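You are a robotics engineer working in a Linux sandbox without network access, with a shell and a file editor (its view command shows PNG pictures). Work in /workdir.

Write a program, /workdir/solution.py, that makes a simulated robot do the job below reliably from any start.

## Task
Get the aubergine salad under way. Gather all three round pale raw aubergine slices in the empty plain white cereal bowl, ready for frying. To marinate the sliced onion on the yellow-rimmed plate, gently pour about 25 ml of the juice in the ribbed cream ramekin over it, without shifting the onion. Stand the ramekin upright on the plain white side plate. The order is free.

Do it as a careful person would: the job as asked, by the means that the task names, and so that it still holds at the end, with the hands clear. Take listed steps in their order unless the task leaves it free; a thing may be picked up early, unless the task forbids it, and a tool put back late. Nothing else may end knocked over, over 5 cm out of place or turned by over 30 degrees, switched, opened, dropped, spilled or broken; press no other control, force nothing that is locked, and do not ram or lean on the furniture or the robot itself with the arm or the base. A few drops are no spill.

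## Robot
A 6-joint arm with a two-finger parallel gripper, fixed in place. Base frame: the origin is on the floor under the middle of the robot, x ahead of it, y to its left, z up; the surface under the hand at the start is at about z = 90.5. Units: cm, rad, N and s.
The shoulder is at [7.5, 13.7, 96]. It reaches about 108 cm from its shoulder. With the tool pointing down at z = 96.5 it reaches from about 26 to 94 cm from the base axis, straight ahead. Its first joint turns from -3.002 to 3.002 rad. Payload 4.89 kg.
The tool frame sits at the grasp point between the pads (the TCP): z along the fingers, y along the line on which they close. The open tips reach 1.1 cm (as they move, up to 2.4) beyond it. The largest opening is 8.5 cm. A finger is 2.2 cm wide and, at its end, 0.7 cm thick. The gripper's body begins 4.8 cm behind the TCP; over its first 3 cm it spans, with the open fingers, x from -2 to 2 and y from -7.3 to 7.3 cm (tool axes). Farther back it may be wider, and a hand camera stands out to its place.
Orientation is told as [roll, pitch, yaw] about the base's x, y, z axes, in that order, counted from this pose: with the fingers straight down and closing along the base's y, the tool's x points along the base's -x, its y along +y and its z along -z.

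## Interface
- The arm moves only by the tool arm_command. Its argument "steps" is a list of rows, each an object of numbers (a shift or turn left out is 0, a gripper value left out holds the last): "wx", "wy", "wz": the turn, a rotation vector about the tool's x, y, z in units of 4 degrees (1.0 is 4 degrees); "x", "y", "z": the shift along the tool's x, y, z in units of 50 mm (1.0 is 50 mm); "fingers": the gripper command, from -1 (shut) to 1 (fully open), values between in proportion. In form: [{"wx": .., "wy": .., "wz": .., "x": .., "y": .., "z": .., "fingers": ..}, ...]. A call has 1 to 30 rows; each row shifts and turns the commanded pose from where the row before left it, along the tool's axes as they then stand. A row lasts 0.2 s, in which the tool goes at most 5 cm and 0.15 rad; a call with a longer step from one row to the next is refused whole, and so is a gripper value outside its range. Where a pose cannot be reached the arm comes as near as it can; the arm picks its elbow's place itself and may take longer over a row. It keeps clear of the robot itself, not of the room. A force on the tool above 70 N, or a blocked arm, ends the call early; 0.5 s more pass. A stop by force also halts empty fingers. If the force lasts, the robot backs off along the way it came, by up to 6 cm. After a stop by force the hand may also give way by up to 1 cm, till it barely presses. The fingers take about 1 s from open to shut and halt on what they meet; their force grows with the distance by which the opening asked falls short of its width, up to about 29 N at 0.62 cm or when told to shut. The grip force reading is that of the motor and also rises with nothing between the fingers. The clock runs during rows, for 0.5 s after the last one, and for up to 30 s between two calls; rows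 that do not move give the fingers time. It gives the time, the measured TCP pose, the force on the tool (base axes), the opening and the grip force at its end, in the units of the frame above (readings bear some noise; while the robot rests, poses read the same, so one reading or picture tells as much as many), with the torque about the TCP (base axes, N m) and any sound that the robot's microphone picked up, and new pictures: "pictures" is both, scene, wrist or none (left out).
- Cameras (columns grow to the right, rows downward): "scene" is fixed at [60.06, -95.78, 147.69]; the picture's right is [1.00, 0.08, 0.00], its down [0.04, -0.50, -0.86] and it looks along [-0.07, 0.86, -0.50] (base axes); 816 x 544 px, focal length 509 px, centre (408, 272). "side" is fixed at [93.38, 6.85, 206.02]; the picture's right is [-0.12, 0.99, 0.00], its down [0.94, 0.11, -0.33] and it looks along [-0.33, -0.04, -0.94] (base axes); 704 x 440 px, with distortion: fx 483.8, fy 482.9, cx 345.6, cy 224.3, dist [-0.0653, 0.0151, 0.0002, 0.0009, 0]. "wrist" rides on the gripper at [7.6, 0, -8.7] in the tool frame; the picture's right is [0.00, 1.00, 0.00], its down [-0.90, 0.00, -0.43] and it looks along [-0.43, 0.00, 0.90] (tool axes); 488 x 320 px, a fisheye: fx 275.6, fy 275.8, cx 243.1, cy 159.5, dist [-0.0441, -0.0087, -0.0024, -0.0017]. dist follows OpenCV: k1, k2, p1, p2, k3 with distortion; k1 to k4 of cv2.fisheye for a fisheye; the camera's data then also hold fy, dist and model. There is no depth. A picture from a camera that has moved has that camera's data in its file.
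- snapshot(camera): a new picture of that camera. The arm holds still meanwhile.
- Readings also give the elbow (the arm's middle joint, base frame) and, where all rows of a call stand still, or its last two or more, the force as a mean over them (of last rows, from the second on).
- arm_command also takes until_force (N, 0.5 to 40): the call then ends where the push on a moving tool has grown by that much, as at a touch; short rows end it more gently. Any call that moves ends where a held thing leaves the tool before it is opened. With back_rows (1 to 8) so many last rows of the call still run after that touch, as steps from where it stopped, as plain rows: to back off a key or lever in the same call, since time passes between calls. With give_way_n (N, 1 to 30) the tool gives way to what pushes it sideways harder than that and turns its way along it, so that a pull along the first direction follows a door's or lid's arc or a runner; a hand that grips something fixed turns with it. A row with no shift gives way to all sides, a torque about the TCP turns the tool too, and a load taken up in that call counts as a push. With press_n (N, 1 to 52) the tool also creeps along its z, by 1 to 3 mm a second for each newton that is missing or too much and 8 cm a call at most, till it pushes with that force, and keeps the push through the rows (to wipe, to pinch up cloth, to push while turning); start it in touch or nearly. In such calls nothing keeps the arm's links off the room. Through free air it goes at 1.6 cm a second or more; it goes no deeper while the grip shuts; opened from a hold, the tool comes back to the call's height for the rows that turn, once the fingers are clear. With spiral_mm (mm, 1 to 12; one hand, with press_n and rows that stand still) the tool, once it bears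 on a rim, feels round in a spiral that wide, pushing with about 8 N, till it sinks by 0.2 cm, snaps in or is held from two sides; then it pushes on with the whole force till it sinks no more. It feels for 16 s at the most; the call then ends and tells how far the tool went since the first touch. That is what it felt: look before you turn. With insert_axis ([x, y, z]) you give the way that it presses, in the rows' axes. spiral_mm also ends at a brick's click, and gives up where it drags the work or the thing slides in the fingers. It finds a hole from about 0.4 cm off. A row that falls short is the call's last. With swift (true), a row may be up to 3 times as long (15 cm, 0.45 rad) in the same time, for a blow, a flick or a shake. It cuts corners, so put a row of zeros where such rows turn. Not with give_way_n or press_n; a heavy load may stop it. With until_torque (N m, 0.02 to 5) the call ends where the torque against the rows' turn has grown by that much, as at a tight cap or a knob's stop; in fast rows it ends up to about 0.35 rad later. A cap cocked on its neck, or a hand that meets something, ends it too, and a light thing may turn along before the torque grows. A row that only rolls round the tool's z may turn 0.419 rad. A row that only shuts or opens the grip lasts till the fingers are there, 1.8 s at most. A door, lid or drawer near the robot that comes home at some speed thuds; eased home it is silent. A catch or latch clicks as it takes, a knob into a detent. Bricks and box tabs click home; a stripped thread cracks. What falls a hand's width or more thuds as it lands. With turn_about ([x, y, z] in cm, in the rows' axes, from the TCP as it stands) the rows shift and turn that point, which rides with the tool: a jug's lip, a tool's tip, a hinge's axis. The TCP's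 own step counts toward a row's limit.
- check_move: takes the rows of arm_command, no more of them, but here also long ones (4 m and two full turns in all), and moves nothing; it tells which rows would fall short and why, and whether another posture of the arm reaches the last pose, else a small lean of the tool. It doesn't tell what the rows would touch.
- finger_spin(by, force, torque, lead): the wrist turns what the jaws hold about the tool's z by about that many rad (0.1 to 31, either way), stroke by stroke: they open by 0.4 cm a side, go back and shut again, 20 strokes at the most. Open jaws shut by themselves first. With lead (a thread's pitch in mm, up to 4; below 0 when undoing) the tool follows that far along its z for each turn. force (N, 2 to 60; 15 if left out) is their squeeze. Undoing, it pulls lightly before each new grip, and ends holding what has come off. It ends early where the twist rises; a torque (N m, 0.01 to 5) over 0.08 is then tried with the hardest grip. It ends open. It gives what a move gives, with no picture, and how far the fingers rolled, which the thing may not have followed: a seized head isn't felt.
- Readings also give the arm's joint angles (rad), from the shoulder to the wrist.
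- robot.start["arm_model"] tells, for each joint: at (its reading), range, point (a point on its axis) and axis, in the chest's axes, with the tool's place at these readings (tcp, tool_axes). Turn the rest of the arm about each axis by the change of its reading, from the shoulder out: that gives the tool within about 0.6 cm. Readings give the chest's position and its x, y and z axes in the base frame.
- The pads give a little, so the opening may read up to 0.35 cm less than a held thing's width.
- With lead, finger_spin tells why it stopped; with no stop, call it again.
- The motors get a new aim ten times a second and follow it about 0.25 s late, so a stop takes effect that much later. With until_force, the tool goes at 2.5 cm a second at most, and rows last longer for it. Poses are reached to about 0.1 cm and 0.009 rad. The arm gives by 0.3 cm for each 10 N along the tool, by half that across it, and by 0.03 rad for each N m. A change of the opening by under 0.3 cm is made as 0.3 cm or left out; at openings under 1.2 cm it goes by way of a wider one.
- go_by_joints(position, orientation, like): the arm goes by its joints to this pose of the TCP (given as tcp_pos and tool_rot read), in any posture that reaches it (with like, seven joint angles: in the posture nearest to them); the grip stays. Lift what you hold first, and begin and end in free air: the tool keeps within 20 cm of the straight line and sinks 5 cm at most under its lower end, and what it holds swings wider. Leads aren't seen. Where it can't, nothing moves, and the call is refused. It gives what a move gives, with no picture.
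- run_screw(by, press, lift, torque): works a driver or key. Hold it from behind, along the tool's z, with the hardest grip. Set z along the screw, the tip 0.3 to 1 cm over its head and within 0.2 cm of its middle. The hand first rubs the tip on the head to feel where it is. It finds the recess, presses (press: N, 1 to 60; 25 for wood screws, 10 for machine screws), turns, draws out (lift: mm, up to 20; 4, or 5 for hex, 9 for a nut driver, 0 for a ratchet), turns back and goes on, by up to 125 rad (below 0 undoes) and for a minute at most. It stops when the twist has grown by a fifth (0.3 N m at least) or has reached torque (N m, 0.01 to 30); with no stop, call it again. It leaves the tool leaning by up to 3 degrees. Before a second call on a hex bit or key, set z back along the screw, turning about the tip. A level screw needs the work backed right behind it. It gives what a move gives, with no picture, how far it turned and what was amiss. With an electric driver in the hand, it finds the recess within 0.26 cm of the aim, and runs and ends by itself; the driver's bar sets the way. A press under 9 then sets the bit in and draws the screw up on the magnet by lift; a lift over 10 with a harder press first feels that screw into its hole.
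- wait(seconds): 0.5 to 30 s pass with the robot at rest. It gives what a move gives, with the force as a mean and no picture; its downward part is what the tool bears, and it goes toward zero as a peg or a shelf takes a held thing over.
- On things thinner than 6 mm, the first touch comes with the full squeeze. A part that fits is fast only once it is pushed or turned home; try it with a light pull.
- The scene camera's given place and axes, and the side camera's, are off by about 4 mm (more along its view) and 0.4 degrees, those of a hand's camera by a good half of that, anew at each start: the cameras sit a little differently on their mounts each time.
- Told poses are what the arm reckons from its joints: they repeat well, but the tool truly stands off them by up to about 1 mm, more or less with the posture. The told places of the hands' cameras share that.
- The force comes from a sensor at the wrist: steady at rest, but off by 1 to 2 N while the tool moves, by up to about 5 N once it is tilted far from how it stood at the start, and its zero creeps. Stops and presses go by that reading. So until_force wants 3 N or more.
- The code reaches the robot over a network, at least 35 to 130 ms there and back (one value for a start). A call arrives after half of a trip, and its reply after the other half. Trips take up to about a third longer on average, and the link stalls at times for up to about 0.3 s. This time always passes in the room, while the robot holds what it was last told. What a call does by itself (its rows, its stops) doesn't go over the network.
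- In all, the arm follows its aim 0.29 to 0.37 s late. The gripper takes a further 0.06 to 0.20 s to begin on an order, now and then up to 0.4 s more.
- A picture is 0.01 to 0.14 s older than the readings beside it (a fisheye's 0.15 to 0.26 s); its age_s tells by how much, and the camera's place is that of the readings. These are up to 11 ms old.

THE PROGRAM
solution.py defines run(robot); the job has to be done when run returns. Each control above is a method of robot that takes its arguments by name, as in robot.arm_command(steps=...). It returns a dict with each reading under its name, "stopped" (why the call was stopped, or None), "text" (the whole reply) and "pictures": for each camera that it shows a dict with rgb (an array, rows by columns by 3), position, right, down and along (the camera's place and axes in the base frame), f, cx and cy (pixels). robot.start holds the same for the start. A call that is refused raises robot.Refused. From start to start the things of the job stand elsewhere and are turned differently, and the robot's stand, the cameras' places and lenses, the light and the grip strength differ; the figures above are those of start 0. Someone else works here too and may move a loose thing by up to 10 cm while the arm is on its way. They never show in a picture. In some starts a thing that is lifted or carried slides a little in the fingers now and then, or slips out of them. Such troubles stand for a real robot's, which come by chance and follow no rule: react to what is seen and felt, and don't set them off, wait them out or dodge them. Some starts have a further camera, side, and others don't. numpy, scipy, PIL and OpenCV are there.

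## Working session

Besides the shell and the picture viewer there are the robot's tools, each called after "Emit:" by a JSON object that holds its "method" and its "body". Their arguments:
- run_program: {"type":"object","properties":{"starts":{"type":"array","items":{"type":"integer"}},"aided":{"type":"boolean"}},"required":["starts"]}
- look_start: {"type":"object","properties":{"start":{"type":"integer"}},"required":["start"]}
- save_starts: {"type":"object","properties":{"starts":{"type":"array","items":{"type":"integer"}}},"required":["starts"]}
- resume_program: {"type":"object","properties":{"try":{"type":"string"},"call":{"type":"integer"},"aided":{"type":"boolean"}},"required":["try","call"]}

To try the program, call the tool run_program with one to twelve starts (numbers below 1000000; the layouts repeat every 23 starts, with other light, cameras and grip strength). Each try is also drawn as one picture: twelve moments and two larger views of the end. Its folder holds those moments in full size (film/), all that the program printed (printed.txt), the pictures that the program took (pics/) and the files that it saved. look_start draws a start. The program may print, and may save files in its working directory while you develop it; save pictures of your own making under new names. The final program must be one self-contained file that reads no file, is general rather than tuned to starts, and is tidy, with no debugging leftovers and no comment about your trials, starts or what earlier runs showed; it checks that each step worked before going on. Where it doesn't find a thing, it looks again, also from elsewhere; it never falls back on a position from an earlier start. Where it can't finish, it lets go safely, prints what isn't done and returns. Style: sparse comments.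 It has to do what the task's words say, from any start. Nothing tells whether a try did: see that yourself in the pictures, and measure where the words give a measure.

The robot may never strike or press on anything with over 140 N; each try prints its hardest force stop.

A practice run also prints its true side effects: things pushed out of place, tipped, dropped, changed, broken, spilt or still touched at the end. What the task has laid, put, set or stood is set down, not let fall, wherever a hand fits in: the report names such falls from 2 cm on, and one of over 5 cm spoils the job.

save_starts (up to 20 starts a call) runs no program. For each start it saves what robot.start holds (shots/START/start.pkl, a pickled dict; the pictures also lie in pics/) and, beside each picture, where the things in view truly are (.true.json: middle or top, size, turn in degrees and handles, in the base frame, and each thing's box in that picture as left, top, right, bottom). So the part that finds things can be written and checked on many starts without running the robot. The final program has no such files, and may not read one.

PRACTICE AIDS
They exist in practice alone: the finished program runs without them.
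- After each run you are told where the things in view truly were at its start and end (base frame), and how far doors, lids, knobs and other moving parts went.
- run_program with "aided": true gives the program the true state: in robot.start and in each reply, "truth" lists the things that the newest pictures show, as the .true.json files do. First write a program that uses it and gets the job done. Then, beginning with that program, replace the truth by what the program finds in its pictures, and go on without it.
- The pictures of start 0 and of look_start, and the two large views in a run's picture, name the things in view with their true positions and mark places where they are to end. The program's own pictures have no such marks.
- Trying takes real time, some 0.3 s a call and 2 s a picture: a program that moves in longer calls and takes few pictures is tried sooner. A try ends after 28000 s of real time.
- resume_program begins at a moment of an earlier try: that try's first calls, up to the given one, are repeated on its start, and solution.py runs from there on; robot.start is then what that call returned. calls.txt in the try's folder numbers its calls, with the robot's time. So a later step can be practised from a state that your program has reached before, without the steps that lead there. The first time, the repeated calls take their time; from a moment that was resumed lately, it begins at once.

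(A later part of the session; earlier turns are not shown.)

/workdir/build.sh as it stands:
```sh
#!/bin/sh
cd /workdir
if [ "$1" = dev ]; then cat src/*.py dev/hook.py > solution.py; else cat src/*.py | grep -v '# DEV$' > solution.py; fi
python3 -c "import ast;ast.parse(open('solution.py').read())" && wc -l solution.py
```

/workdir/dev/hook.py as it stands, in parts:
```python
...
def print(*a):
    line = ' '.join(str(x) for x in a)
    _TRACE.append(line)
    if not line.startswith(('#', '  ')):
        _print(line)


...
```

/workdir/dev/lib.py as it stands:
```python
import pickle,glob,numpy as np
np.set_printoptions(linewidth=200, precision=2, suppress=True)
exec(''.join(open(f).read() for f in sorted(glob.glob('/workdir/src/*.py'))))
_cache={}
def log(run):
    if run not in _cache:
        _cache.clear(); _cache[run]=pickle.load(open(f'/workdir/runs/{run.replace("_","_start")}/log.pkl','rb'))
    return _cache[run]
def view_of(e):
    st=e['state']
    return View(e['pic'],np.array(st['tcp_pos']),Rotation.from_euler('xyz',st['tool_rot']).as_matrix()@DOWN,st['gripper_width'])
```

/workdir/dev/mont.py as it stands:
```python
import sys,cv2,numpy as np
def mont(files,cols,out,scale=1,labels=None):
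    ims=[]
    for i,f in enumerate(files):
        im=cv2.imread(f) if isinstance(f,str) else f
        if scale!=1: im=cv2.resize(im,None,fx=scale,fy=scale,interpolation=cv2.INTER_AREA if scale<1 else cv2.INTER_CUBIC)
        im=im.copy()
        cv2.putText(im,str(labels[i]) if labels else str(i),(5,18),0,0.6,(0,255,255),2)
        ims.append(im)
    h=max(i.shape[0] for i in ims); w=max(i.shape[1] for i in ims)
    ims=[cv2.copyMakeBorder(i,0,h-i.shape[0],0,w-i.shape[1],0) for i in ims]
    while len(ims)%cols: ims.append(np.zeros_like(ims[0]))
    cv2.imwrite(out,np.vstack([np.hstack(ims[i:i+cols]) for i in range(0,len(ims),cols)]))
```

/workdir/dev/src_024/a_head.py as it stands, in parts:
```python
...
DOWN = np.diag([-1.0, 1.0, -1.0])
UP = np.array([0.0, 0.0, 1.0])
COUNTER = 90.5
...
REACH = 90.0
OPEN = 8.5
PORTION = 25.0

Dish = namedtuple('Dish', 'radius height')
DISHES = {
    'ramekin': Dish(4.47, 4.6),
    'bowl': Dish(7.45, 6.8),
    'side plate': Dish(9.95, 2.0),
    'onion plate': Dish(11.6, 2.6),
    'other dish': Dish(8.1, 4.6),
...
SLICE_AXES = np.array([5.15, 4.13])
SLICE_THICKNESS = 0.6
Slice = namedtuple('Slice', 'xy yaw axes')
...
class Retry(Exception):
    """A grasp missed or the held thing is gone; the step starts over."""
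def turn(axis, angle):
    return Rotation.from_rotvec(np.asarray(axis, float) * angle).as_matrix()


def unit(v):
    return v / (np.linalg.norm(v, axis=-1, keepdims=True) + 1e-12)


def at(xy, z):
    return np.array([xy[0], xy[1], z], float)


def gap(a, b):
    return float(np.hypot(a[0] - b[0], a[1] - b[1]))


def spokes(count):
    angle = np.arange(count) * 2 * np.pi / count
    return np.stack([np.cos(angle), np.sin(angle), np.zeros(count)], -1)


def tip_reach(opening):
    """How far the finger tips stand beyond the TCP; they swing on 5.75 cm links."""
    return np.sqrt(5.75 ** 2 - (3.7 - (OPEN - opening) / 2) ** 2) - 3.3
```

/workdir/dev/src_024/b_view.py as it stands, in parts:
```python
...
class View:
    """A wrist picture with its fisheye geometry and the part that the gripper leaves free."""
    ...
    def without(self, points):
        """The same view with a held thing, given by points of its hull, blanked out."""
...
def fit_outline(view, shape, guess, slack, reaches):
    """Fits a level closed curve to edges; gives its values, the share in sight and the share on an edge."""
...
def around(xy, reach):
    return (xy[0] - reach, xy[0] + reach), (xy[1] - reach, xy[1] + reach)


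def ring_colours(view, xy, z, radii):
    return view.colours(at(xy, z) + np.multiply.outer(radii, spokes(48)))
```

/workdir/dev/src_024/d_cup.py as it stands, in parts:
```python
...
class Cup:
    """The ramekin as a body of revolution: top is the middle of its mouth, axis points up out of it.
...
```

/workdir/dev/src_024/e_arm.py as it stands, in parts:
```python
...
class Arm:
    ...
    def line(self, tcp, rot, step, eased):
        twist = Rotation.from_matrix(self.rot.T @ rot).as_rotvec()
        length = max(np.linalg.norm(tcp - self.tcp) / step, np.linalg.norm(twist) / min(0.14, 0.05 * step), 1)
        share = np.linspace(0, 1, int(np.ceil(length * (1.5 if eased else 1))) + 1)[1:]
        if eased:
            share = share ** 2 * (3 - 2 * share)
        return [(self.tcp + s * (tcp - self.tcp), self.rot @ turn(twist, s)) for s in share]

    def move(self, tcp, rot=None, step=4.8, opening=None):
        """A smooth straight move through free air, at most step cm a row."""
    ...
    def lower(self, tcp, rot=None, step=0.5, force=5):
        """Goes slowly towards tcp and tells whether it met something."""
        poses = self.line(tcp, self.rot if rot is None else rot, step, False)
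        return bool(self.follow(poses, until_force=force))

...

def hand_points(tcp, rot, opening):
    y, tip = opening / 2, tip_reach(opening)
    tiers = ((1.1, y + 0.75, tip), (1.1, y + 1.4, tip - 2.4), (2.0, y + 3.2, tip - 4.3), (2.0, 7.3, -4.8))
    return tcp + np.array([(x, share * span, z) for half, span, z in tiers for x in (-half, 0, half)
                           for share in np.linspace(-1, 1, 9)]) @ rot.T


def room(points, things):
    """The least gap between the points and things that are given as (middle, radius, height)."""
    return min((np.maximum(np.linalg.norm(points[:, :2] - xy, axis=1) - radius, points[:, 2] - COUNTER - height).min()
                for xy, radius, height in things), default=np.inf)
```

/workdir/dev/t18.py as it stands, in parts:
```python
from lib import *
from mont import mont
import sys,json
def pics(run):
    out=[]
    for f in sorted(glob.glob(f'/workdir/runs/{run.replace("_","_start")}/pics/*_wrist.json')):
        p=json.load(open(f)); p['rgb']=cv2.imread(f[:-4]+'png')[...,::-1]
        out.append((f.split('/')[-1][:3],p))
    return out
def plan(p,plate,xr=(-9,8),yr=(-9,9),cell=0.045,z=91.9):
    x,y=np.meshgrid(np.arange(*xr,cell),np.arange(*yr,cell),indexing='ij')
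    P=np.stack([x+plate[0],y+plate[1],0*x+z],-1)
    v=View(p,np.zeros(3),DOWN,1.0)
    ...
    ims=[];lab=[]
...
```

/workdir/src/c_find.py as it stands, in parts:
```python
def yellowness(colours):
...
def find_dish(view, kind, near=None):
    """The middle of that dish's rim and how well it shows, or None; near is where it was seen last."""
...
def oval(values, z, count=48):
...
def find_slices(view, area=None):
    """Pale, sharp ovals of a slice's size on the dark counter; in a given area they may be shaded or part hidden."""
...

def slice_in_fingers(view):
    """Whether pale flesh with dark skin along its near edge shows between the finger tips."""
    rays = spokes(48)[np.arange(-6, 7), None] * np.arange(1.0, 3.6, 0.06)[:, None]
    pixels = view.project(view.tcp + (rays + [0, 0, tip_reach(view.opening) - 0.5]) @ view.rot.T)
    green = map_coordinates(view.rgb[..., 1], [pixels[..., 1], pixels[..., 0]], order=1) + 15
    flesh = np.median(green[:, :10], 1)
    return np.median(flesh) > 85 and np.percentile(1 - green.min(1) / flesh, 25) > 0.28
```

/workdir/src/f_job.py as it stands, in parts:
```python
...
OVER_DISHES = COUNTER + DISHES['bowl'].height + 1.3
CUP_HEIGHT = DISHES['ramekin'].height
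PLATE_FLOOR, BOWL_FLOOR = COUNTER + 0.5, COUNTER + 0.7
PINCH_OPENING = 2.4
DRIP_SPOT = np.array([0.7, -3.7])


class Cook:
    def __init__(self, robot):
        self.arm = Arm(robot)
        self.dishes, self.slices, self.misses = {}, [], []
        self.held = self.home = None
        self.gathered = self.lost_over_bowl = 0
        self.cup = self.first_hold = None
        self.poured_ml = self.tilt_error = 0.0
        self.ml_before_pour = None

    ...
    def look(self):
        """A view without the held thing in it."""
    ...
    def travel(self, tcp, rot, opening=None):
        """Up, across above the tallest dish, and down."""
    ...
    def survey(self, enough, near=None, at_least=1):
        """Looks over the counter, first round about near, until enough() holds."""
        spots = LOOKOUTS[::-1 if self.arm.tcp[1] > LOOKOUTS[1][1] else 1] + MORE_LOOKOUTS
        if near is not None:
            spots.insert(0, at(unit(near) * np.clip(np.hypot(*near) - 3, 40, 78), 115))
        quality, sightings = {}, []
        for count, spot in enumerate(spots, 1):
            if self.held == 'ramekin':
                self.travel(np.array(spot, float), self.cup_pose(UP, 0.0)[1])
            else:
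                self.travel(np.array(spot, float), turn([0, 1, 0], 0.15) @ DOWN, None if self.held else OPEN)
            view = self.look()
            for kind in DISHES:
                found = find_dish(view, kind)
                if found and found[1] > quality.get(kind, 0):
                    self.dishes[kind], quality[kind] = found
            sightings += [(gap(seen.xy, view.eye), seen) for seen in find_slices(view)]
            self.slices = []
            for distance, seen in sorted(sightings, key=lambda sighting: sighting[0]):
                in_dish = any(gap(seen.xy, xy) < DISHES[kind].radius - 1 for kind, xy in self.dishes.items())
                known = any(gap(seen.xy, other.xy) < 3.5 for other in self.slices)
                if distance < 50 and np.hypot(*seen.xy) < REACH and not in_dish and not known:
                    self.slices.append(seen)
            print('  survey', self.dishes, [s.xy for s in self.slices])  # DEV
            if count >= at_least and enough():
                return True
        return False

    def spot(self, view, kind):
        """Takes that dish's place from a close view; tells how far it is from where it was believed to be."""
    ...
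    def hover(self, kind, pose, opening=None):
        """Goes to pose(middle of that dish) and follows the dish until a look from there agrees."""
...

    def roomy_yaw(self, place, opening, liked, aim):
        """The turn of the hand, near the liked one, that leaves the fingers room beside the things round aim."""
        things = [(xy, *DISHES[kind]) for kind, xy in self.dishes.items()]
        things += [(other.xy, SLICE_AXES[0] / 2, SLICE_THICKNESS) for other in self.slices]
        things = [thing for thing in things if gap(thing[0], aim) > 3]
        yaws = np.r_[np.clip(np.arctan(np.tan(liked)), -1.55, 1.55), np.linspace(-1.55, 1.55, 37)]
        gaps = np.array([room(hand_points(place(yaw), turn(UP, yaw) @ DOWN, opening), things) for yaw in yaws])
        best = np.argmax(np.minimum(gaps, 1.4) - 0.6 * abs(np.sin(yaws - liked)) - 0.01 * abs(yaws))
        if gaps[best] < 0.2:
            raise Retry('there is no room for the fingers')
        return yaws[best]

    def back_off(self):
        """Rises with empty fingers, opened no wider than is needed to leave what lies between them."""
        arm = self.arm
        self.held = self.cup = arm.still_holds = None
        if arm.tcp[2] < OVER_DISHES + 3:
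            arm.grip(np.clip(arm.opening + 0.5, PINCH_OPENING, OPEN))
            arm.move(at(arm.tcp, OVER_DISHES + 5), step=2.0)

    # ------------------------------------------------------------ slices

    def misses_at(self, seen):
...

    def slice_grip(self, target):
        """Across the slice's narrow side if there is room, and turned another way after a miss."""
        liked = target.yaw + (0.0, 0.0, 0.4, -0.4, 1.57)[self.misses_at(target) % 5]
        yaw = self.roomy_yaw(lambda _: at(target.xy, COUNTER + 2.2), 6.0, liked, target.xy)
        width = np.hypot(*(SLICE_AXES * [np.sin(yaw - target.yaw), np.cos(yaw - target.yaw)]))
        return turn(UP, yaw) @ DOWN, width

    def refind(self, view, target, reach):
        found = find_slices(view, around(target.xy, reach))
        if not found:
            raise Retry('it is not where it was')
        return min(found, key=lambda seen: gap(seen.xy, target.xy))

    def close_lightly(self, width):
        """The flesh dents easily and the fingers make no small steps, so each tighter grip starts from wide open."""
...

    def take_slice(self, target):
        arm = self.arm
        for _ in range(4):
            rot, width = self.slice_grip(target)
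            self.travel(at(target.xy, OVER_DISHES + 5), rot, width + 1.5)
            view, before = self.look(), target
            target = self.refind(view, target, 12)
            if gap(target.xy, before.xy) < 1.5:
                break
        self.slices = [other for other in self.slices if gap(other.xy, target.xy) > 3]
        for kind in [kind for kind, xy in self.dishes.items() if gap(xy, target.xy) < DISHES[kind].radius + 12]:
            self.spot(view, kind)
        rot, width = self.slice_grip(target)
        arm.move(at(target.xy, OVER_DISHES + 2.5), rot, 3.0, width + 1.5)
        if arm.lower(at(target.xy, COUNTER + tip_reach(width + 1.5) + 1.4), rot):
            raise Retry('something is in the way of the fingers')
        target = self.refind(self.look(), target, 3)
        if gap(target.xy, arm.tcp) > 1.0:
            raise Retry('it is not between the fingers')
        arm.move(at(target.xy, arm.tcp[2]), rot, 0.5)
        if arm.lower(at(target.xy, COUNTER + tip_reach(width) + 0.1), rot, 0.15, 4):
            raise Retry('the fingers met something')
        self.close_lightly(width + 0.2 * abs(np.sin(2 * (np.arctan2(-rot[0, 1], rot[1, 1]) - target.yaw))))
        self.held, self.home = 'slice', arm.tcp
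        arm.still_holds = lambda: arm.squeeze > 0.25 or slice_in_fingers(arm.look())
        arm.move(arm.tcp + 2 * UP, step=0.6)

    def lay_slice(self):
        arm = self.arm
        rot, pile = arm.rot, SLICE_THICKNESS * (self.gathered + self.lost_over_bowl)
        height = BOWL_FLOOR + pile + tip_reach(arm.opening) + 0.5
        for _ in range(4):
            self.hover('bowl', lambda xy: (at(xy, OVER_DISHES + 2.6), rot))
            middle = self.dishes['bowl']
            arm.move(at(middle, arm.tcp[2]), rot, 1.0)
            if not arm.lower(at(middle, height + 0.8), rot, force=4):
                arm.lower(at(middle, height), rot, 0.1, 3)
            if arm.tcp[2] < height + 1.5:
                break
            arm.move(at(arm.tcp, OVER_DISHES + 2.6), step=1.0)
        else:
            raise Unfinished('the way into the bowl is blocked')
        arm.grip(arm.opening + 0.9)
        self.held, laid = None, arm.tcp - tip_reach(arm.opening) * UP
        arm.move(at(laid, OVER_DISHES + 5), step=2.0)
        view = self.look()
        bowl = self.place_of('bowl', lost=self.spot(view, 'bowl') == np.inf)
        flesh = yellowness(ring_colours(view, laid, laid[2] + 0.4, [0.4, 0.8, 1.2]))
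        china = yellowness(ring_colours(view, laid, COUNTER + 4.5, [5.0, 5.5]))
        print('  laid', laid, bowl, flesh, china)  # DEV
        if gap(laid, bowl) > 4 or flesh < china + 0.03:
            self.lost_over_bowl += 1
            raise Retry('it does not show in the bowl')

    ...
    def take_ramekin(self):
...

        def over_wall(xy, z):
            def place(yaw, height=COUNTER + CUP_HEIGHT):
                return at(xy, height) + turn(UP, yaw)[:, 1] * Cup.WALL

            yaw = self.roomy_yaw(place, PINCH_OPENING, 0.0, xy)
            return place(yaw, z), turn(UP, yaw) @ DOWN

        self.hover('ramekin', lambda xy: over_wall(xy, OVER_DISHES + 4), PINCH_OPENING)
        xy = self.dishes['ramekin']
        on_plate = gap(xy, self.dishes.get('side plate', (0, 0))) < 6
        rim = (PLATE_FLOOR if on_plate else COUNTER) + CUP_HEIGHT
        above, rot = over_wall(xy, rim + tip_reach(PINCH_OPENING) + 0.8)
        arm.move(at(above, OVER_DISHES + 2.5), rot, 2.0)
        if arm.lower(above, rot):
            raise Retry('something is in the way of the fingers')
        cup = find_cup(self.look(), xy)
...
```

```bash
cd /workdir; python3 - <<'EOF'
import re
def sub(f,a,b):
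    s=open(f).read(); assert s.count(a)==1,(f,a,s.count(a)); open(f,'w').write(s.replace(a,b))
H,B,C,E,F=('src/%s.py'%n for n in('a_head','b_view','c_find','e_arm','f_job'))
sub(H,'''def spokes(count):''','''def yaw_of(rot):
    return np.arctan2(-rot[0, 1], rot[1, 1])


def spokes(count):''')
sub(H,"OPEN = 8.5\n","OPEN = 8.5\nEYE = np.array([7.6, 0.0, -8.7])\n")
sub(C,'''def slice_in_fingers(view):''','''def slice_lies_at(view, place):
    """Whether a slice shows there on white china, by its outline or by its colour."""
    _, _, sharp = fit_outline(view, lambda v: oval(v, place[2]), [*place[:2], SLICE_AXES.sum() / 4, 0, 0],
                              np.array([2, 2, 0.2, 0.5, 0.5]), (9, 3))
    flesh = ring_colours(view, place, place[2], [0.4, 0.8, 1.2])
    china = ring_colours(view, place, COUNTER + 4.5, [5.0, 5.5])
    return sharp > 0.5 or yellowness(flesh) > yellowness(china) + 0.03


def slice_in_fingers(view):''')
sub(E,'''        twist = Rotation.from_matrix(self.rot.T @ rot).as_rotvec()
        length''','''        twist = Rotation.from_matrix(self.rot.T @ rot).as_rotvec()
        if abs(yaw_of(rot) - yaw_of(self.rot)) > np.pi:
            twist -= 2 * np.pi * unit(twist)  # the short way round is beyond the wrist's stop
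        length''')
s=open(F).read()
a=s.index('    def roomy_yaw'); b=s.index('    def back_off')
s=s[:a]+'''    def roomy_rot(self, points, liked, aim, leans=(0.0,)):
        """The hand's turn, near the liked yaw and leaning least, that keeps points(turn) off the things round aim."""
        things = [(xy, *DISHES[kind]) for kind, xy in self.dishes.items()]
        things += [(other.xy, SLICE_AXES[0] / 2, SLICE_THICKNESS) for other in self.slices]
        things = [thing for thing in things if gap(thing[0], aim) > 3]
        in_range = np.clip(np.arctan2(aim[1], aim[0]) - 0.25 + np.linspace(-2.7, 2.7, 63), -3.1, 3.1)
        yaws, leans = (grid.ravel() for grid in np.meshgrid(np.r_[np.arctan(np.tan(liked)), in_range], leans))
        rots = [turn(UP, yaw) @ DOWN @ turn([0, -1, 0], lean) for yaw, lean in zip(yaws, leans)]
        gaps = np.array([room(points(rot), things) for rot in rots])
        cost = 0.6 * abs(np.sin(yaws - liked)) + 0.01 * abs(yaws) + 0.3 * (abs(yaws) > 1.6) + 10 * leans
        best = np.argmax(3 * np.minimum(gaps, 0.5) + np.minimum(gaps, 1.4) - cost)
        print('  roomy', round(yaws[best], 2), leans[best], round(gaps[best], 2))  # DEV
        if gaps[best] < 0.2:
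            raise Retry('there is no room for the fingers')
        return rots[best]

'''+s[b:]
open(F,'w').write(s)
sub(F,'''            arm.move(at(arm.tcp, OVER_DISHES + 5), step=2.0)

    # ------------------------------------------------------------ slices
''','''            arm.move(arm.tcp + arm.rot[:, 2] / arm.rot[2, 2] * (OVER_DISHES + 5 - arm.tcp[2]), step=2.0)

    # ------------------------------------------------------------ slices

    def slices_in(self, view, area=None):
        for kind, xy in self.dishes.items():
            radius, height = DISHES[kind]
            view = view.without(np.concatenate([at(xy, COUNTER + height) + radius * spokes(24),
                                                at(xy, COUNTER) + radius / 2 * spokes(12)]))
        return find_slices(view, area)
''')
sub(F,"for seen in find_slices(view)]","for seen in self.slices_in(view)]")
sub(F,"found = find_slices(view, around(target.xy, reach))","found = self.slices_in(view, around(target.xy, reach))")
s=open(F).read()
a=s.index('    def slice_grip'); b=s.index('    def refind')
s=s[:a]+'''    def slice_grip(self, target):
        """Across the slice's narrow side if there is room and a line of sight, and another way after a miss."""
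        def needs(rot):
            tcp = over_slice(target, rot, 2.2)
            sight = np.linspace(at(target.xy, COUNTER + 1) + rot[:, 0], tcp + rot @ EYE, 20)
            return np.concatenate([hand_points(tcp, rot, 6.0), sight])

        liked = target.yaw + (0.0, 0.0, 0.4, -0.4, 1.57)[self.misses_at(target) % 5]
        rot = self.roomy_rot(needs, liked, target.xy, (0.0, 0.07, 0.14, 0.21, 0.28))
        askew = yaw_of(rot) - target.yaw
        return rot, np.hypot(*(SLICE_AXES * [np.sin(askew), np.cos(askew)]))

'''+s[b:]
a=s.index('    def take_slice'); b=s.index('        height = BOWL_FLOOR')
s=s[:a]+'''    def take_slice(self, target):
        arm = self.arm
        for _ in range(4):
            rot, width = self.slice_grip(target)
            self.travel(over_slice(target, rot, 13.1), rot, width + 1.5)
            view, before = self.look(), target
            for kind in [kind for kind, xy in self.dishes.items() if gap(xy, target.xy) < DISHES[kind].radius + 12]:
                self.spot(view, kind)
            target = self.refind(view, target, 12)
            if gap(target.xy, before.xy) < 1.5:
                break
        self.slices = [other for other in self.slices if gap(other.xy, target.xy) > 3]
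        rot, width = self.slice_grip(target)
        arm.move(over_slice(target, rot, 10.6), rot, 3.0, width + 1.5)
        if arm.lower(over_slice(target, rot, tip_reach(width + 1.5) + 1.4), rot):
            raise Retry('something is in the way of the fingers')
        before, target = target, self.refind(self.look(), target, 3)
        print('  slice', target)  # DEV
        if gap(target.xy, before.xy) > 1.0:
            raise Retry('it is not between the fingers')
        arm.move(over_slice(target, rot, tip_reach(width + 1.5) + 1.4), rot, 0.5)
        if arm.lower(over_slice(target, rot, tip_reach(width) + 0.1), rot, 0.15, 4):
            raise Retry('the fingers met something')
        self.close_lightly(width + 0.2 * abs(np.sin(2 * (yaw_of(rot) - target.yaw))))
        self.held, self.home = 'slice', arm.tcp.copy()
        for kind, xy in self.dishes.items():  # out from under any brim
            self.home[:2] += unit(target.xy - xy) * max(0.0, DISHES[kind].radius + 3.4 - gap(target.xy, xy))
        arm.still_holds = lambda: arm.squeeze > 0.25 or slice_in_fingers(arm.look())
        arm.move(self.home + 2 * UP, step=0.6)

    def lay_slice(self):
        arm = self.arm
        rot = turn(UP, np.clip(yaw_of(arm.rot), -1.6, 1.6)) @ DOWN
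        pile = SLICE_THICKNESS * (self.gathered + self.lost_over_bowl)
'''+s[b:]
a=s.index("        flesh = yellowness(ring_colours(view, laid"); b=s.index("            self.lost_over_bowl += 1\n            raise Retry('it does not show")
s=s[:a]+'''        print('  laid', laid, bowl)  # DEV
        if gap(laid, bowl) > 4 or not slice_lies_at(view, laid):
'''+s[b:]
a=s.index("        def over_wall(xy, z):"); b=s.index("        self.hover('ramekin', lambda")
s=s[:a]+'''        def over_wall(xy, z):
            def needs(rot):
                return hand_points(at(xy, COUNTER + CUP_HEIGHT) + rot[:, 1] * Cup.WALL, rot, PINCH_OPENING)

            rot = self.roomy_rot(needs, 0.0, xy)
            return at(xy, z) + rot[:, 1] * Cup.WALL, rot

'''+s[b:]
open(F,'w').write(s)
sub(E,'''def room(points, things):''','''def over_slice(target, rot, distance):
    """The TCP that far back along the fingers from where their lowest corner would touch the counter at the slice."""
    return at(target.xy, COUNTER + 1.1 * abs(rot[2, 0])) - distance * rot[:, 2]


def room(points, things):''')
EOF
./build.sh dev; cd dev; cat > t22.py <<'EOF'
from lib import *
from t18 import pics
import time
class R: start=pickle.load(open('/workdir/shots/0/start.pkl','rb'))
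c=Cook(R)
def vw(p,op=8.5):
    ax=np.array([p['right'],p['down'],p['along']]); rot=ax.T@np.array([[0,1,0],[-.9,0,-.43],[-.43,0,.9]]); tcp=np.array(p['position'])-rot@[7.6,0,-8.7]
    return View(p,tcp,rot,op)
for n,p in pics('027_291357')[:26]:
    v=vw(p)
    f=find_dish(v,'bowl')
    if f and f[1]>0.5: c.dishes['bowl']=f[0]
    if 'bowl' in c.dishes:
        print(n,v.tcp,c.dishes['bowl'],[(s.xy,s.axes) for s in find_slices(v)],'|',[(s.xy,s.axes) for s in c.slices_in(v)],'|',[(s.xy,s.axes) for s in c.slices_in(v,around(c.dishes['bowl'],12))])
b=np.array([55,45.]); c.dishes={'bowl':b}
t=time.time()
for d in (7.5,8,8.5,9,9.5,10,11,12,13,15):
    for phi in (-180,-135,-90,-45,0,45):
        try: c.slice_grip(Slice(b+d*np.array([np.cos(np.radians(phi)),np.sin(np.radians(phi))]),0.3,SLICE_AXES))
        except Retry: pass
    print(d)
print((time.time()-t)/60)
EOF
python3 t22.py | tr '\n' ' ' | sed 's/ \([0-9][0-9][0-9] \[\)/\n\1/g; s/ \([0-9.]*\)   roomy/ <\1>\n  roomy/g' | sed 's/  roomy//g'
```

```text
1069 solution.py
011 [ 53.83  40.03 126.99] [44.64 45.12] [(array([43.73, 17.44]), array([5.02, 4.05])), (array([51.47, 30.85]), array([5.02, 4.07])), (array([42.48,  7.31]), array([5.04, 4.03]))] | [(array([43.73, 17.44]), array([5.02, 4.05])), (array([51.47, 30.85]), array([5.02, 4.07])), (array([42.48,  7.31]), array([5.04, 4.03]))] | [(array([51.47, 30.85]), array([5.02, 4.07]))]
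015 [ 51.51  30.96 103.66] [44.64 45.12] [(array([51.6, 30.8]), array([4.97, 3.99]))] | [(array([51.6, 30.8]), array([4.97, 3.99]))] | [(array([51.6, 30.8]), array([4.97, 3.99]))]
020 [51.73 30.87 93.99] [44.64 45.12] [] | [] | []
026 [ 49.12  29.27 115.08] [44.63 44.95] [(array([43.76, 17.38]), array([5.03, 4.05])), (array([42.52,  7.24]), array([5.04, 4.03])), (array([45.47, 35.32]), array([4.97, 4.  ]))] | [(array([43.76, 17.38]), array([5.03, 4.05])), (array([42.52,  7.24]), array([5.04, 4.03])), (array([45.47, 35.32]), array([4.97, 4.  ]))] | [(array([45.47, 35.32]), array([4.97, 4.  ]))]
030 [ 45.49  35.33 103.68] [44.63 44.95] [(array([43.75, 17.47]), array([4.98, 3.99]))] | [(array([43.75, 17.47]), array([4.98, 3.99]))] | []
034 [ 43.13  33.56 115.07] [44.66 45.02] [(array([42.5 ,  7.24]), array([5.06, 4.05])), (array([43.75, 17.37]), array([5.03, 4.04])), (array([45.45, 35.28]), array([4.95, 3.99]))] | [(array([42.5 ,  7.24]), array([5.06, 4.05])), (array([43.75, 17.37]), array([5.03, 4.04])), (array([45.45, 35.28]), array([4.95, 3.99]))] | [(array([45.45, 35.28]), array([4.95, 3.99]))]
038 [ 43.78  17.27 103.7 ] [44.66 45.02] [(array([43.78, 17.43]), array([5.01, 4.04]))] | [(array([43.78, 17.43]), array([5.01, 4.04]))] | []
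043 [43.82 17.39 93.87] [44.66 45.02] [(array([43.77, 17.43]), array([4.96, 4.02]))] | [(array([43.77, 17.43]), array([4.96, 4.02]))] | []
058 [ 44.79  45.06 101.36] [44.66 45.02] [] | [] | []
067 [ 44.63  45.06 103.56] [44.59 45.08] [] | [] | []
071 [ 42.57   7.3  103.77] [44.59 45.08] [(array([42.67,  7.13]), array([5.02, 3.98]))] | [(array([42.67,  7.13]), array([5.02, 3.98]))] | []
076 [42.73  7.15 93.98] [44.59 45.08] [(array([42.63,  7.08]), array([5.01, 3.99]))] | [(array([42.63,  7.08]), array([5.01, 3.99]))] | []
091 [ 44.6   45.16 101.24] [44.59 45.08] [] | [] | []
097 [ 42.46  43.   115.01] [44.59 45.02] [] | [] | []
100 [ 54.07  39.97 127.01] [44.64 45.14] [] | [] | []
104 [ 53.89   8.1  127.12] [44.64 45.14] [(array([44.16, 36.62]), array([4.8 , 4.14]))] | [(array([44.16, 36.62]), array([4.8 , 4.14]))] | [(array([44.16, 36.62]), array([4.81, 4.14]))]
107 [ 54.12 -25.01 127.12] [44.64 45.14] [] | [] | []
111 [ 45.22  52.05 118.19] [44.58 44.99] [] | [] | []
114 [ 41.96  22.07 116.05] [44.58 44.99] [] | [] | [(array([44.74, 36.21]), array([5.83, 4.14]))]
118 [ 41.9   -4.95 116.05] [44.58 44.99] [(array([44.52, 37.  ]), array([4.81, 4.28]))] | [] | []
121 [ 45.1  -39.99 118.1 ] [44.58 44.99] [] | [] | []
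125 [ 68.   -17.85 118.11] [44.58 44.99] [] | [] | []
128 [ 72.03   6.06 118.01] [44.58 44.99] [] | [] | []  0.07 0.21 -0.97  0.77 0.21 -0.96  1.57 0.21 -0.96  2.42 0.21 -0.97  3.07 0.21 -0.97  -2.25 0.21 -1.0 <7.5>
 -0.01 0.21 -0.46  0.77 0.21 -0.46  1.56 0.21 -0.46  2.42 0.21 -0.46  3.07 0.21 -0.47  -2.25 0.21 -0.5 <8>
 -0.0 0.21 <0.04>
 0.77 0.21 <0.04>
 1.56 0.21 <0.04>
 2.41 0.21 <0.04>
 3.07 0.21 <0.02>
 -2.25 0.21 -0.01 <8.5>
 0.09 0.21 <0.5>
 0.77 0.21 <0.54>
 1.55 0.21 <0.54>
 2.4 0.21 <0.54>
 3.06 0.21 <0.51>
 -2.25 0.21 0.49 <9>
 0.09 0.14 <0.7>
 0.68 0.14 <0.68>
 1.54 0.14 <0.71>
 2.4 0.14 <0.71>
 3.06 0.07 <0.38>
 -2.25 0.14 0.68 <9.5>
 0.1 0.0 <0.52>
 0.68 0.0 <0.51>
 1.54 0.0 <0.55>
 2.39 0.0 <0.55>
 3.06 0.0 <0.54>
 -2.25 0.0 0.51 <10>
 0.11 0.0 <1.49>
 0.68 0.0 <1.5>
 1.44 0.0 <1.45>
 2.46 0.0 <1.5>
 3.05 0.0 <1.52>
 -2.25 0.0 1.5 <11>
 0.3 0.0 <2.01>
 0.42 0.0 <1.74>
 1.16 0.0 <1.56>
 2.8 0.0 <1.41>
 3.04 0.0 <2.5>
 -2.25 0.0 2.49 <12>
 0.3 0.0 <2.97>
 0.3 0.0 <2.05>
 1.06 0.0 <1.9>
 -0.18 0.0 <1.22>
 0.6 0.0 <1.31>
 0.19 0.0 1.31 <13>
 0.3 0.0 <4.88>
 0.3 0.0 <3.82>
 0.77 0.0 <1.69>
 0.06 0.0 <1.42>
 0.3 0.0 <2.02>
 0.3 0.0 2.49 15 0.08274336258570353 
```

```bash
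cd /workdir; python3 - <<'EOF'
def sub(f,a,b):
    s=open(f).read(); assert s.count(a)==1,(f,a,s.count(a)); open(f,'w').write(s.replace(a,b))
H,B,C,E,F=('src/%s.py'%n for n in('a_head','b_view','c_find','e_arm','f_job'))
s=open(E).read()
s=s[:s.index('def hand_points')]+'''def hand_points(tcp, rot, opening):
    behind, across, sideways = np.meshgrid(np.linspace(0, 7.5, 16), np.linspace(-1, 1, 9), [-1, 0, 1])
    span = np.interp(behind, [0, 2.4, 4.3, 7.0], [*(opening / 2 + np.array([0.75, 1.4, 3.2])), 7.3])
    points = [sideways * np.where(behind < 4.3, 1.1, 2.0), across * span, tip_reach(opening) - behind]
    return tcp + np.reshape(points, (3, -1)).T @ rot.T


def room(points, things):
    """The least gap between the points and things, narrower at the foot, that are given as (middle, radius, height)."""
    least = np.inf
    for xy, radius, height in things:
        above = points[:, 2] - COUNTER - height
        beside = np.linalg.norm(points[:, :2] - xy, axis=1) - radius - 0.3 * np.minimum(above, 0)
        least = min(least, np.maximum(above, beside).min())
    return least


def over_slice(target, rot, distance):
    """The TCP that far back along the fingers from where their lowest corner would touch the counter at the slice."""
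    return at(target.xy, COUNTER + 1.1 * abs(rot[2, 0])) - distance * rot[:, 2]


def width_across(target, rot):
    askew = yaw_of(rot) - target.yaw
    axes = np.maximum(target.axes, SLICE_AXES)
    return np.hypot(*(axes * [np.sin(askew), np.cos(askew)])) + 0.2 * abs(np.sin(2 * askew))
'''
open(E,'w').write(s)
sub(F,'''        rot = self.roomy_rot(needs, liked, target.xy, (0.0, 0.07, 0.14, 0.21, 0.28))
        askew = yaw_of(rot) - target.yaw
        return rot, np.hypot(*(SLICE_AXES * [np.sin(askew), np.cos(askew)]))
''','''        rot = self.roomy_rot(needs, liked, target.xy, (0.0, 0.07, 0.14, 0.21, 0.28))
        return rot, width_across(target, rot) + 1.5
''')
s=open(F).read()
a=s.index('    def take_slice'); b=s.index("        self.held, self.home = 'slice'")
s=s[:a]+'''    def take_slice(self, target):
        arm = self.arm
        for _ in range(4):
            rot, opening = self.slice_grip(target)
            self.travel(over_slice(target, rot, 13.1), rot, opening)
            view, before = self.look(), target
            for kind in [kind for kind, xy in self.dishes.items() if gap(xy, target.xy) < DISHES[kind].radius + 12]:
                self.spot(view, kind)
            target = self.refind(view, target, 12)
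            if gap(target.xy, before.xy) < 1.5:
                break
        self.slices = [other for other in self.slices if gap(other.xy, target.xy) > 3]
        rot, opening = self.slice_grip(target)
        arm.move(over_slice(target, rot, 10.6), rot, 3.0, opening)
        if arm.lower(over_slice(target, rot, tip_reach(opening) + 1.4), rot):
            raise Retry('something is in the way of the fingers')
        before, target = target, self.refind(self.look(), target, 3)
        print('  slice', target)  # DEV
        if gap(target.xy, before.xy) > 1.0:
            raise Retry('it is not between the fingers')
        width = width_across(target, rot)
        arm.move(over_slice(target, rot, tip_reach(opening) + 1.4), rot, 0.5)
        if arm.lower(over_slice(target, rot, tip_reach(width) + 0.1), rot, 0.15, 4):
            raise Retry('the fingers met something')
        self.close_lightly(width)
'''+s[b:]
open(F,'w').write(s)
# pour
sub(F,"DRIP_SPOT = np.array([0.7, -3.7])\n","DRIP_SPOT = np.array([0.7, -3.7])\nPOUR_LAG = 0.02\n")
sub(F,"        self.poured_ml = self.tilt_error = 0.0\n","        self.poured_ml, self.tilt_error = 0.0, POUR_LAG\n")
EOF
./build.sh dev; cd dev; python3 t22.py | grep -A200 roomy | tr '\n' ' ' | sed 's/  roomy/;/g' | fold -w 200; awk 'length>120 && !/DEV/' ../src/*.py
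```

```text
1080 solution.py
; 0.07 0.28 -0.16 ; 0.69 0.28 -0.16 ; 1.48 0.28 -0.16 ; 2.42 0.28 -0.16 ; 3.07 0.28 -0.16 ; -2.25 0.28 -0.16 7.5 ; 0.08 0.28 0.34 ; 0.68 0.28 0.34 ; 1.47 0.28 0.34 ; 2.42 0.28 0.34 ; 3.07 0.28 0.34 ; 
-2.25 0.28 0.34 8 ; 0.08 0.28 0.84 ; 0.68 0.21 0.41 ; 1.47 0.28 0.84 ; 2.41 0.28 0.84 ; 3.07 0.28 0.84 ; -2.25 0.28 0.84 8.5 ; 0.09 0.14 0.49 ; 0.68 0.14 0.48 ; 1.55 0.14 0.49 ; 2.4 0.14 0.49 ; 3.06 0
.14 0.49 ; -2.25 0.14 0.48 9 ; 0.09 0.07 0.54 ; 0.68 0.07 0.52 ; 1.54 0.07 0.53 ; 2.4 0.07 0.53 ; 3.06 0.07 0.54 ; -2.25 0.07 0.52 9.5 ; 0.1 0.0 0.54 ; 0.68 0.0 0.53 ; 1.54 0.0 0.55 ; 2.39 0.0 0.55 ; 
3.06 0.0 0.56 ; -2.25 0.0 0.53 10 ; 0.11 0.0 1.5 ; 0.68 0.0 1.51 ; 1.44 0.0 1.46 ; 2.46 0.0 1.51 ; 3.05 0.0 1.53 ; -2.25 0.0 1.51 11 ; 0.3 0.0 2.01 ; 0.42 0.0 1.76 ; 1.16 0.0 1.58 ; 2.8 0.0 1.4 ; 3.04
 0.0 2.51 ; -2.25 0.0 2.5 12 ; 0.3 0.0 2.97 ; 0.3 0.0 2.07 ; 1.06 0.0 1.93 ; -0.18 0.0 1.22 ; 0.6 0.0 1.31 ; 0.19 0.0 1.31 13 ; 0.3 0.0 4.9 ; 0.3 0.0 3.82 ; 0.77 0.0 1.69 ; 0.06 0.0 1.42 ; 0.3 0.0 2.0
2 ; 0.3 0.0 2.49 15 0.05016192595163981 
```

Emit:
{"method": "resume_program", "body": {"try": "027_start291357", "call": 77, "aided": true}}

```text
start 291357: the program ran to its end; ended at 506 s after 232 calls; force stops 0; side effects: none; picture: runs/033_start291357/film.png
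truly, at the start (base frame, cm): raw aubergine slice middle [43.9, 17.3, 90.8], turned 135.0 degrees; cereal bowl middle [44.7, 45.0, 93.9], turned 9.0 degrees; raw aubergine slice middle [42.7, 7.1, 90.8], turned -145.0 degrees; raw aubergine slice middle [51.6, 30.8, 90.8], turned 55.0 degrees; ramekin middle [56.9, 13.3, 92.8], turned -121.0 degrees; yellow-rimmed plate middle [77.8, 7.8, 91.8], turned -90.0 degrees; side plate middle [45.3, -11.1, 91.5], turned 175.0 degrees; onion heart middle [72.2, 5.1, 92.0], turned -48.0 degrees; inner onion layer middle [72.5, 5.1, 92.0], turned -48.0 degrees; outer onion layer middle [73.6, 3.0, 91.5], turned 126.0 degrees; middle onion layer middle [72.7, 5.1, 91.9], turned -48.0 degrees; outer onion layer middle [73.0, 5.2, 91.9], turned -48.0 degrees; outer onion layer middle [72.0, 6.7, 91.5], turned -35.0 degrees; onion sliver middle [72.0, 8.0, 91.7], turned 69.0 degrees; inner onion layer middle [75.5, 3.7, 92.1], turned 41.0 degrees; middle onion layer middle [75.4, 4.0, 92.1], turned 41.0 degrees
truly, at the end (base frame, cm): raw aubergine slice middle [44.7, 45.0, 91.6], turned 134.0 degrees; cereal bowl middle [44.7, 45.0, 93.9], turned 9.0 degrees; raw aubergine slice middle [44.3, 33.5, 91.3], turned 128.0 degrees; raw aubergine slice middle [44.5, 35.3, 90.8], turned 71.0 degrees; ramekin middle [45.3, -10.9, 93.4], turned -127.0 degrees; yellow-rimmed plate middle [77.8, 7.8, 91.8], turned -90.0 degrees; side plate middle [45.3, -11.1, 91.5], turned 175.0 degrees; tongs middle [78.7, -27.6, 92.0], turned -2.0 degrees; teaspoon middle [75.0, -21.5, 91.2], turned 3.0 degrees
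truly, parts that move: top drawer slides from 0 (shut) to 475 (open) mm: 0 at the start, 0 to 0 on the way, 0 at the end
Not done: the slices are not all in the bowl (the bowl cannot be made out from close by).
0 slices laid in the bowl, 25.4 ml of juice poured.
```

```bash
cd /workdir; head -90 runs/033_start291357/trace.txt | cut -c1-200
```

```text
#1 t127.0 survey>travel n6 p[54.06, 39.9, 126.96] r[0.005, 0.154, 0.003] F[0.3, -0.1, -0.1] w8.52 g0.1  
#3 pic 0 survey>look>look
  survey {'ramekin': array([56.48, 14.04]), 'bowl': array([44.64, 45.16]), 'side plate': array([ 44.99, -11.33])} []
#4 t132.2 survey>travel n10 p[53.96, 8.06, 127.09] r[0.002, 0.152, 0.002] F[-0.1, 0.5, -0.5] w8.52 g0.2  
#6 pic 1 survey>look>look
  survey {'ramekin': array([56.86, 13.4 ]), 'bowl': array([44.64, 45.16]), 'side plate': array([ 45.2 , -11.01]), 'onion plate': array([77.83,  7.83])} [array([44.21, 36.63])]
#7 t138.1 survey>travel n11 p[53.77, -25.07, 127.06] r[-0.002, 0.145, -0.007] F[-0.1, 0.7, 0.2] w8.52 g0.0  
#9 pic 2 survey>look>look
  survey {'ramekin': array([56.86, 13.4 ]), 'bowl': array([44.64, 45.16]), 'side plate': array([ 45.42, -10.94]), 'onion plate': array([77.83,  7.83]), 'other dish': array([77.91, 27.46])} [array([44.
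#10 t145.8 survey>travel n25 p[44.67, 51.97, 118.05] r[-0.004, 0.15, 0.0] F[-0.1, 0.4, 0.2] w8.52 g0.2  
#12 pic 3 survey>look>look
  survey {'ramekin': array([56.86, 13.4 ]), 'bowl': array([44.64, 45.16]), 'side plate': array([ 45.42, -10.94]), 'onion plate': array([77.83,  7.83]), 'other dish': array([77.91, 27.46])} [array([44.
#13 t150.9 survey>travel n10 p[42.05, 21.98, 115.82] r[0.004, 0.15, 0.002] F[0.0, 0.5, 0.6] w8.52 g0.0  
#15 pic 4 survey>look>look
  survey {'ramekin': array([56.86, 13.4 ]), 'bowl': array([44.64, 45.16]), 'side plate': array([ 45.42, -10.94]), 'onion plate': array([77.83,  7.83]), 'other dish': array([77.91, 27.46])} [array([44.
#16 t155.8 survey>travel n9 p[42.11, -5.0, 115.98] r[0.004, 0.148, 0.002] F[0.5, 0.6, -0.2] w8.52 g0.1  
#18 pic 5 survey>look>look
  survey {'ramekin': array([56.86, 13.4 ]), 'bowl': array([44.64, 45.16]), 'side plate': array([ 45.42, -10.94]), 'onion plate': array([77.83,  7.83]), 'other dish': array([77.91, 27.46])} [array([44.
#19 t161.2 survey>travel n12 p[44.96, -40.08, 117.97] r[-0.002, 0.152, 0.002] F[-0.7, 0.2, 0.2] w8.52 g0.1  
#21 pic 6 survey>look>look
  survey {'ramekin': array([56.86, 13.4 ]), 'bowl': array([44.64, 45.16]), 'side plate': array([ 45.42, -10.94]), 'onion plate': array([77.83,  7.83]), 'other dish': array([77.91, 27.46])} [array([44.
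#22 t166.0 survey>travel n10 p[68.06, -17.95, 118.05] r[-0.001, 0.154, 0.002] F[0.4, 0.6, -0.3] w8.52 g0.1  
#24 pic 7 survey>look>look
  survey {'ramekin': array([56.86, 13.4 ]), 'bowl': array([44.64, 45.16]), 'side plate': array([ 45.42, -10.94]), 'onion plate': array([77.83,  7.83]), 'other dish': array([77.91, 27.46])} [array([44.
#25 t170.3 survey>travel n8 p[72.04, 5.95, 118.0] r[-0.002, 0.148, -0.007] F[-0.2, -0.4, 0.3] w8.52 g0.0  
#27 pic 8 survey>look>look
  survey {'ramekin': array([56.86, 13.4 ]), 'bowl': array([44.64, 45.16]), 'side plate': array([ 45.42, -10.94]), 'onion plate': array([77.89,  7.87]), 'other dish': array([78.01, 28.06])} [array([44.
#28 t175.2 survey>travel n9 p[65.93, 31.98, 118.1] r[-0.002, 0.15, 0.002] F[-0.7, -0.1, 0.1] w8.52 g0.0  
#30 pic 9 survey>look>look
  survey {'ramekin': array([56.86, 13.4 ]), 'bowl': array([44.64, 45.16]), 'side plate': array([ 45.42, -10.94]), 'onion plate': array([77.89,  7.87]), 'other dish': array([77.95, 27.51])} [array([44.
  roomy 1.56 0.14 0.5
#31 t181.5 take_slice>travel n17 p[44.72, 34.39, 103.67] r[0.0, -0.142, 1.564] F[-0.1, 0.3, -0.5] w7.24 g0.1  
#33 pic 10 take_slice>look>look
  spot bowl [44.64 45.16] None
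  roomy 1.57 0.21 0.73
#34 t184.0 take_slice n2 p[44.16, 34.1, 101.09] r[0.004, -0.21, 1.566] F[-0.3, 0.5, -0.5] w6.44 g0.0  
#35 t187.7 take_slice n15 p[44.14, 35.66, 93.93] r[-0.002, -0.213, 1.574] F[-0.7, 0.3, -0.4] w6.44 g0.0  
#37 pic 11 take_slice>look>look
  slice Slice(xy=array([44.26, 36.54]), yaw=np.float64(-0.7632951892231188), axes=array([5.32, 4.25]))
#38 t190.1 take_slice n2 p[44.29, 35.8, 93.82] r[-0.002, -0.213, 1.574] F[-0.3, 0.1, 0.2] w6.44 g0.0  
#39 t192.2 take_slice n7 p[44.32, 36.11, 92.93] r[0.005, -0.206, 1.564] F[0.3, -0.3, 0.1] w6.44 g0.0  
#40 t193.9 take_slice>close_lightly n3 p[44.32, 36.11, 92.92] r[0.005, -0.206, 1.564] F[0.2, -0.2, -0.3] w4.91 g0.1  
#45 t199.9 take_slice>close_lightly n3 p[44.32, 36.11, 92.92] r[0.005, -0.206, 1.564] F[0.1, -0.3, -0.1] w6.44 g0.0  
#46 t201.6 take_slice>close_lightly n3 p[44.32, 36.11, 92.92] r[0.005, -0.206, 1.564] F[0.3, 0.0, -0.1] w4.91 g0.0  
#51 t207.6 take_slice>close_lightly n3 p[44.32, 36.11, 92.92] r[0.005, -0.206, 1.564] F[0.3, -0.2, -0.2] w6.44 g0.0  
#52 t209.2 take_slice>close_lightly n3 p[44.32, 36.11, 92.92] r[0.005, -0.206, 1.564] F[0.4, -0.3, 0.0] w4.91 g0.0  
#57 t215.2 take_slice>close_lightly n3 p[44.32, 36.11, 92.92] r[0.005, -0.206, 1.564] F[0.3, -0.2, 0.1] w6.44 g0.0  
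#58 t216.9 take_slice>close_lightly n3 p[44.32, 36.11, 92.92] r[0.005, -0.206, 1.564] F[0.2, -0.2, 0.0] w4.85 g0.1  
#63 t222.7 take_slice>close_lightly n3 p[44.32, 36.11, 92.92] r[0.005, -0.206, 1.564] F[0.5, -0.1, 0.1] w6.32 g0.0  
#64 t224.4 take_slice>close_lightly n3 p[44.32, 36.11, 92.92] r[0.005, -0.206, 1.564] F[0.2, -0.1, -0.1] w4.85 g0.0  
#69 t230.4 take_slice>close_lightly n3 p[44.32, 36.11, 92.92] r[0.005, -0.206, 1.564] F[0.0, -0.2, 0.1] w6.32 g0.0  
#70 t232.1 take_slice>close_lightly n3 p[44.32, 36.11, 92.92] r[0.005, -0.206, 1.564] F[0.4, -0.2, 0.0] w4.85 g0.1  
#75 t238.1 take_slice>close_lightly n3 p[44.32, 36.11, 92.92] r[0.005, -0.206, 1.564] F[-0.1, -0.3, 0.0] w6.32 g0.1  
#76 t239.6 take_slice>close_lightly n3 p[44.32, 36.11, 92.92] r[0.005, -0.206, 1.564] F[0.6, -0.1, 0.1] w4.73 g0.1  
#81 t245.4 take_slice>close_lightly n3 p[44.32, 36.11, 92.92] r[0.005, -0.206, 1.564] F[0.4, -0.2, -0.1] w6.24 g0.1  
#82 t246.9 take_slice>close_lightly n3 p[44.32, 36.11, 92.92] r[0.005, -0.206, 1.564] F[0.2, -0.2, 0.0] w4.73 g0.0  
#87 t252.7 take_slice>close_lightly n3 p[44.32, 36.11, 92.92] r[0.005, -0.206, 1.564] F[0.4, -0.2, -0.1] w6.24 g0.0  
#88 t254.4 take_slice>close_lightly n3 p[44.32, 36.11, 92.92] r[0.005, -0.206, 1.564] F[0.3, -0.1, 0.0] w4.64 g0.7  
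#93 t260.4 take_slice>close_lightly n3 p[44.32, 36.11, 92.92] r[0.005, -0.206, 1.564] F[0.1, -0.3, 0.1] w6.15 g0.1  
#94 t262.1 take_slice>close_lightly n3 p[44.32, 36.11, 92.92] r[0.005, -0.206, 1.564] F[0.3, -0.2, -0.1] w4.67 g0.1  
#99 t267.9 take_slice>close_lightly n3 p[44.32, 36.11, 92.92] r[0.005, -0.206, 1.564] F[0.2, 0.0, -0.1] w6.15 g0.0  
#100 t269.6 take_slice>close_lightly n3 p[44.32, 36.11, 92.92] r[0.005, -0.206, 1.564] F[0.6, -0.2, -0.1] w4.67 g0.2  
#105 t275.6 take_slice>close_lightly n3 p[44.32, 36.11, 92.92] r[0.005, -0.206, 1.564] F[0.5, 0.1, -0.3] w6.15 g0.1  
#106 t277.3 take_slice>close_lightly n3 p[44.32, 36.11, 92.93] r[0.005, -0.206, 1.564] F[0.4, 0.1, 0.0] w4.61 g1.3  
#111 t283.9 take_slice n8 p[44.23, 33.94, 94.92] r[0.005, -0.206, 1.564] F[-0.2, 0.6, -0.7] w4.61 g0.7  
#112 t286.1 lay_slice>hover>travel n7 p[44.21, 33.91, 101.01] r[0.005, -0.206, 1.564] F[-0.3, 0.5, -1.1] w4.61 g0.8  
#113 t288.0 lay_slice>hover>travel n6 p[44.58, 45.16, 101.15] r[-0.004, -0.002, 1.566] F[-0.3, 0.2, -0.4] w4.61 g0.5  
#115 pic 12 lay_slice>hover>look>look
  spot bowl [44.64 45.16] None
#116 t293.3 lay_slice>hover>place_of>survey>travel n17 p[42.58, 43.11, 115.0] r[-0.002, 0.15, 0.0] F[-0.5, -0.3, -1.2] w4.61 g0.3  
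#118 pic 13 lay_slice>hover>place_of>survey>look>look
  survey {'ramekin': array([56.32, 13.8 ]), 'side plate': array([ 45.42, -10.94]), 'onion plate': array([77.89,  7.87]), 'other dish': array([77.95, 27.51])} []
#119 t297.8 lay_slice>hover>place_of>survey>travel n9 p[54.0, 40.01, 127.04] r[-0.002, 0.148, 0.0] F[0.0, -0.1, -0.6] w4.61 g0.6  
#121 pic 14 lay_slice>hover>place_of>survey>look>look
  survey {'ramekin': array([56.55, 13.81]), 'side plate': array([ 44.98, -11.34]), 'onion plate': array([77.89,  7.87]), 'other dish': array([77.95, 27.51]), 'bowl': array([44.64, 45.16])} []
#122 t305.0 lay_slice>hover>travel n17 p[44.6, 45.1, 101.22] r[-0.004, 0.0, 1.562] F[0.1, 0.1, -0.1] w4.61 g0.5  
#124 pic 15 lay_slice>hover>look>look
  spot bowl [44.64 45.16] None
#125 t310.3 lay_slice>hover>place_of>survey>travel n17 p[42.59, 43.07, 114.97] r[-0.003, 0.154, 0.005] F[0.7, -0.1, -0.5] w4.61 g0.8  
#127 pic 16 lay_slice>hover>place_of>survey>look>look
  survey {'ramekin': array([56.33, 13.83]), 'side plate': array([ 44.98, -11.34]), 'onion plate': array([77.89,  7.87]), 'other dish': array([77.95, 27.51])} []
#128 t315.5 lay_slice>hover>place_of>survey>travel n9 p[53.97, 39.94, 126.99] r[-0.002, 0.152, -0.002] F[0.8, -0.2, -0.7] w4.61 g0.7  
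#130 pic 17 lay_slice>hover>place_of>survey>look>look
  survey {'ramekin': array([56.55, 13.85]), 'side plate': array([ 44.99, -11.33]), 'onion plate': array([77.89,  7.87]), 'other dish': array([77.95, 27.51]), 'bowl': array([44.64, 45.14])} []
#131 t322.5 lay_slice>hover>travel n17 p[44.63, 45.21, 101.2] r[0.002, -0.005, 1.564] F[-0.7, 0.1, 0.6] w4.61 g0.7  
#133 pic 18 lay_slice>hover>look>look
  spot bowl [44.64 45.14] None
#134 t327.8 lay_slice>hover>place_of>survey>travel n17 p[42.57, 43.05, 115.03] r[0.0, 0.145, 0.005] F[-0.2, 0.1, -0.7] w4.61 g1.1  
#136 pic 19 lay_slice>hover>place_of>survey>look>look
  survey {'ramekin': array([56.4 , 13.76]), 'side plate': array([ 44.99, -11.33]), 'onion plate': array([77.89,  7.87]), 'other dish': array([77.95, 27.51])} []
```

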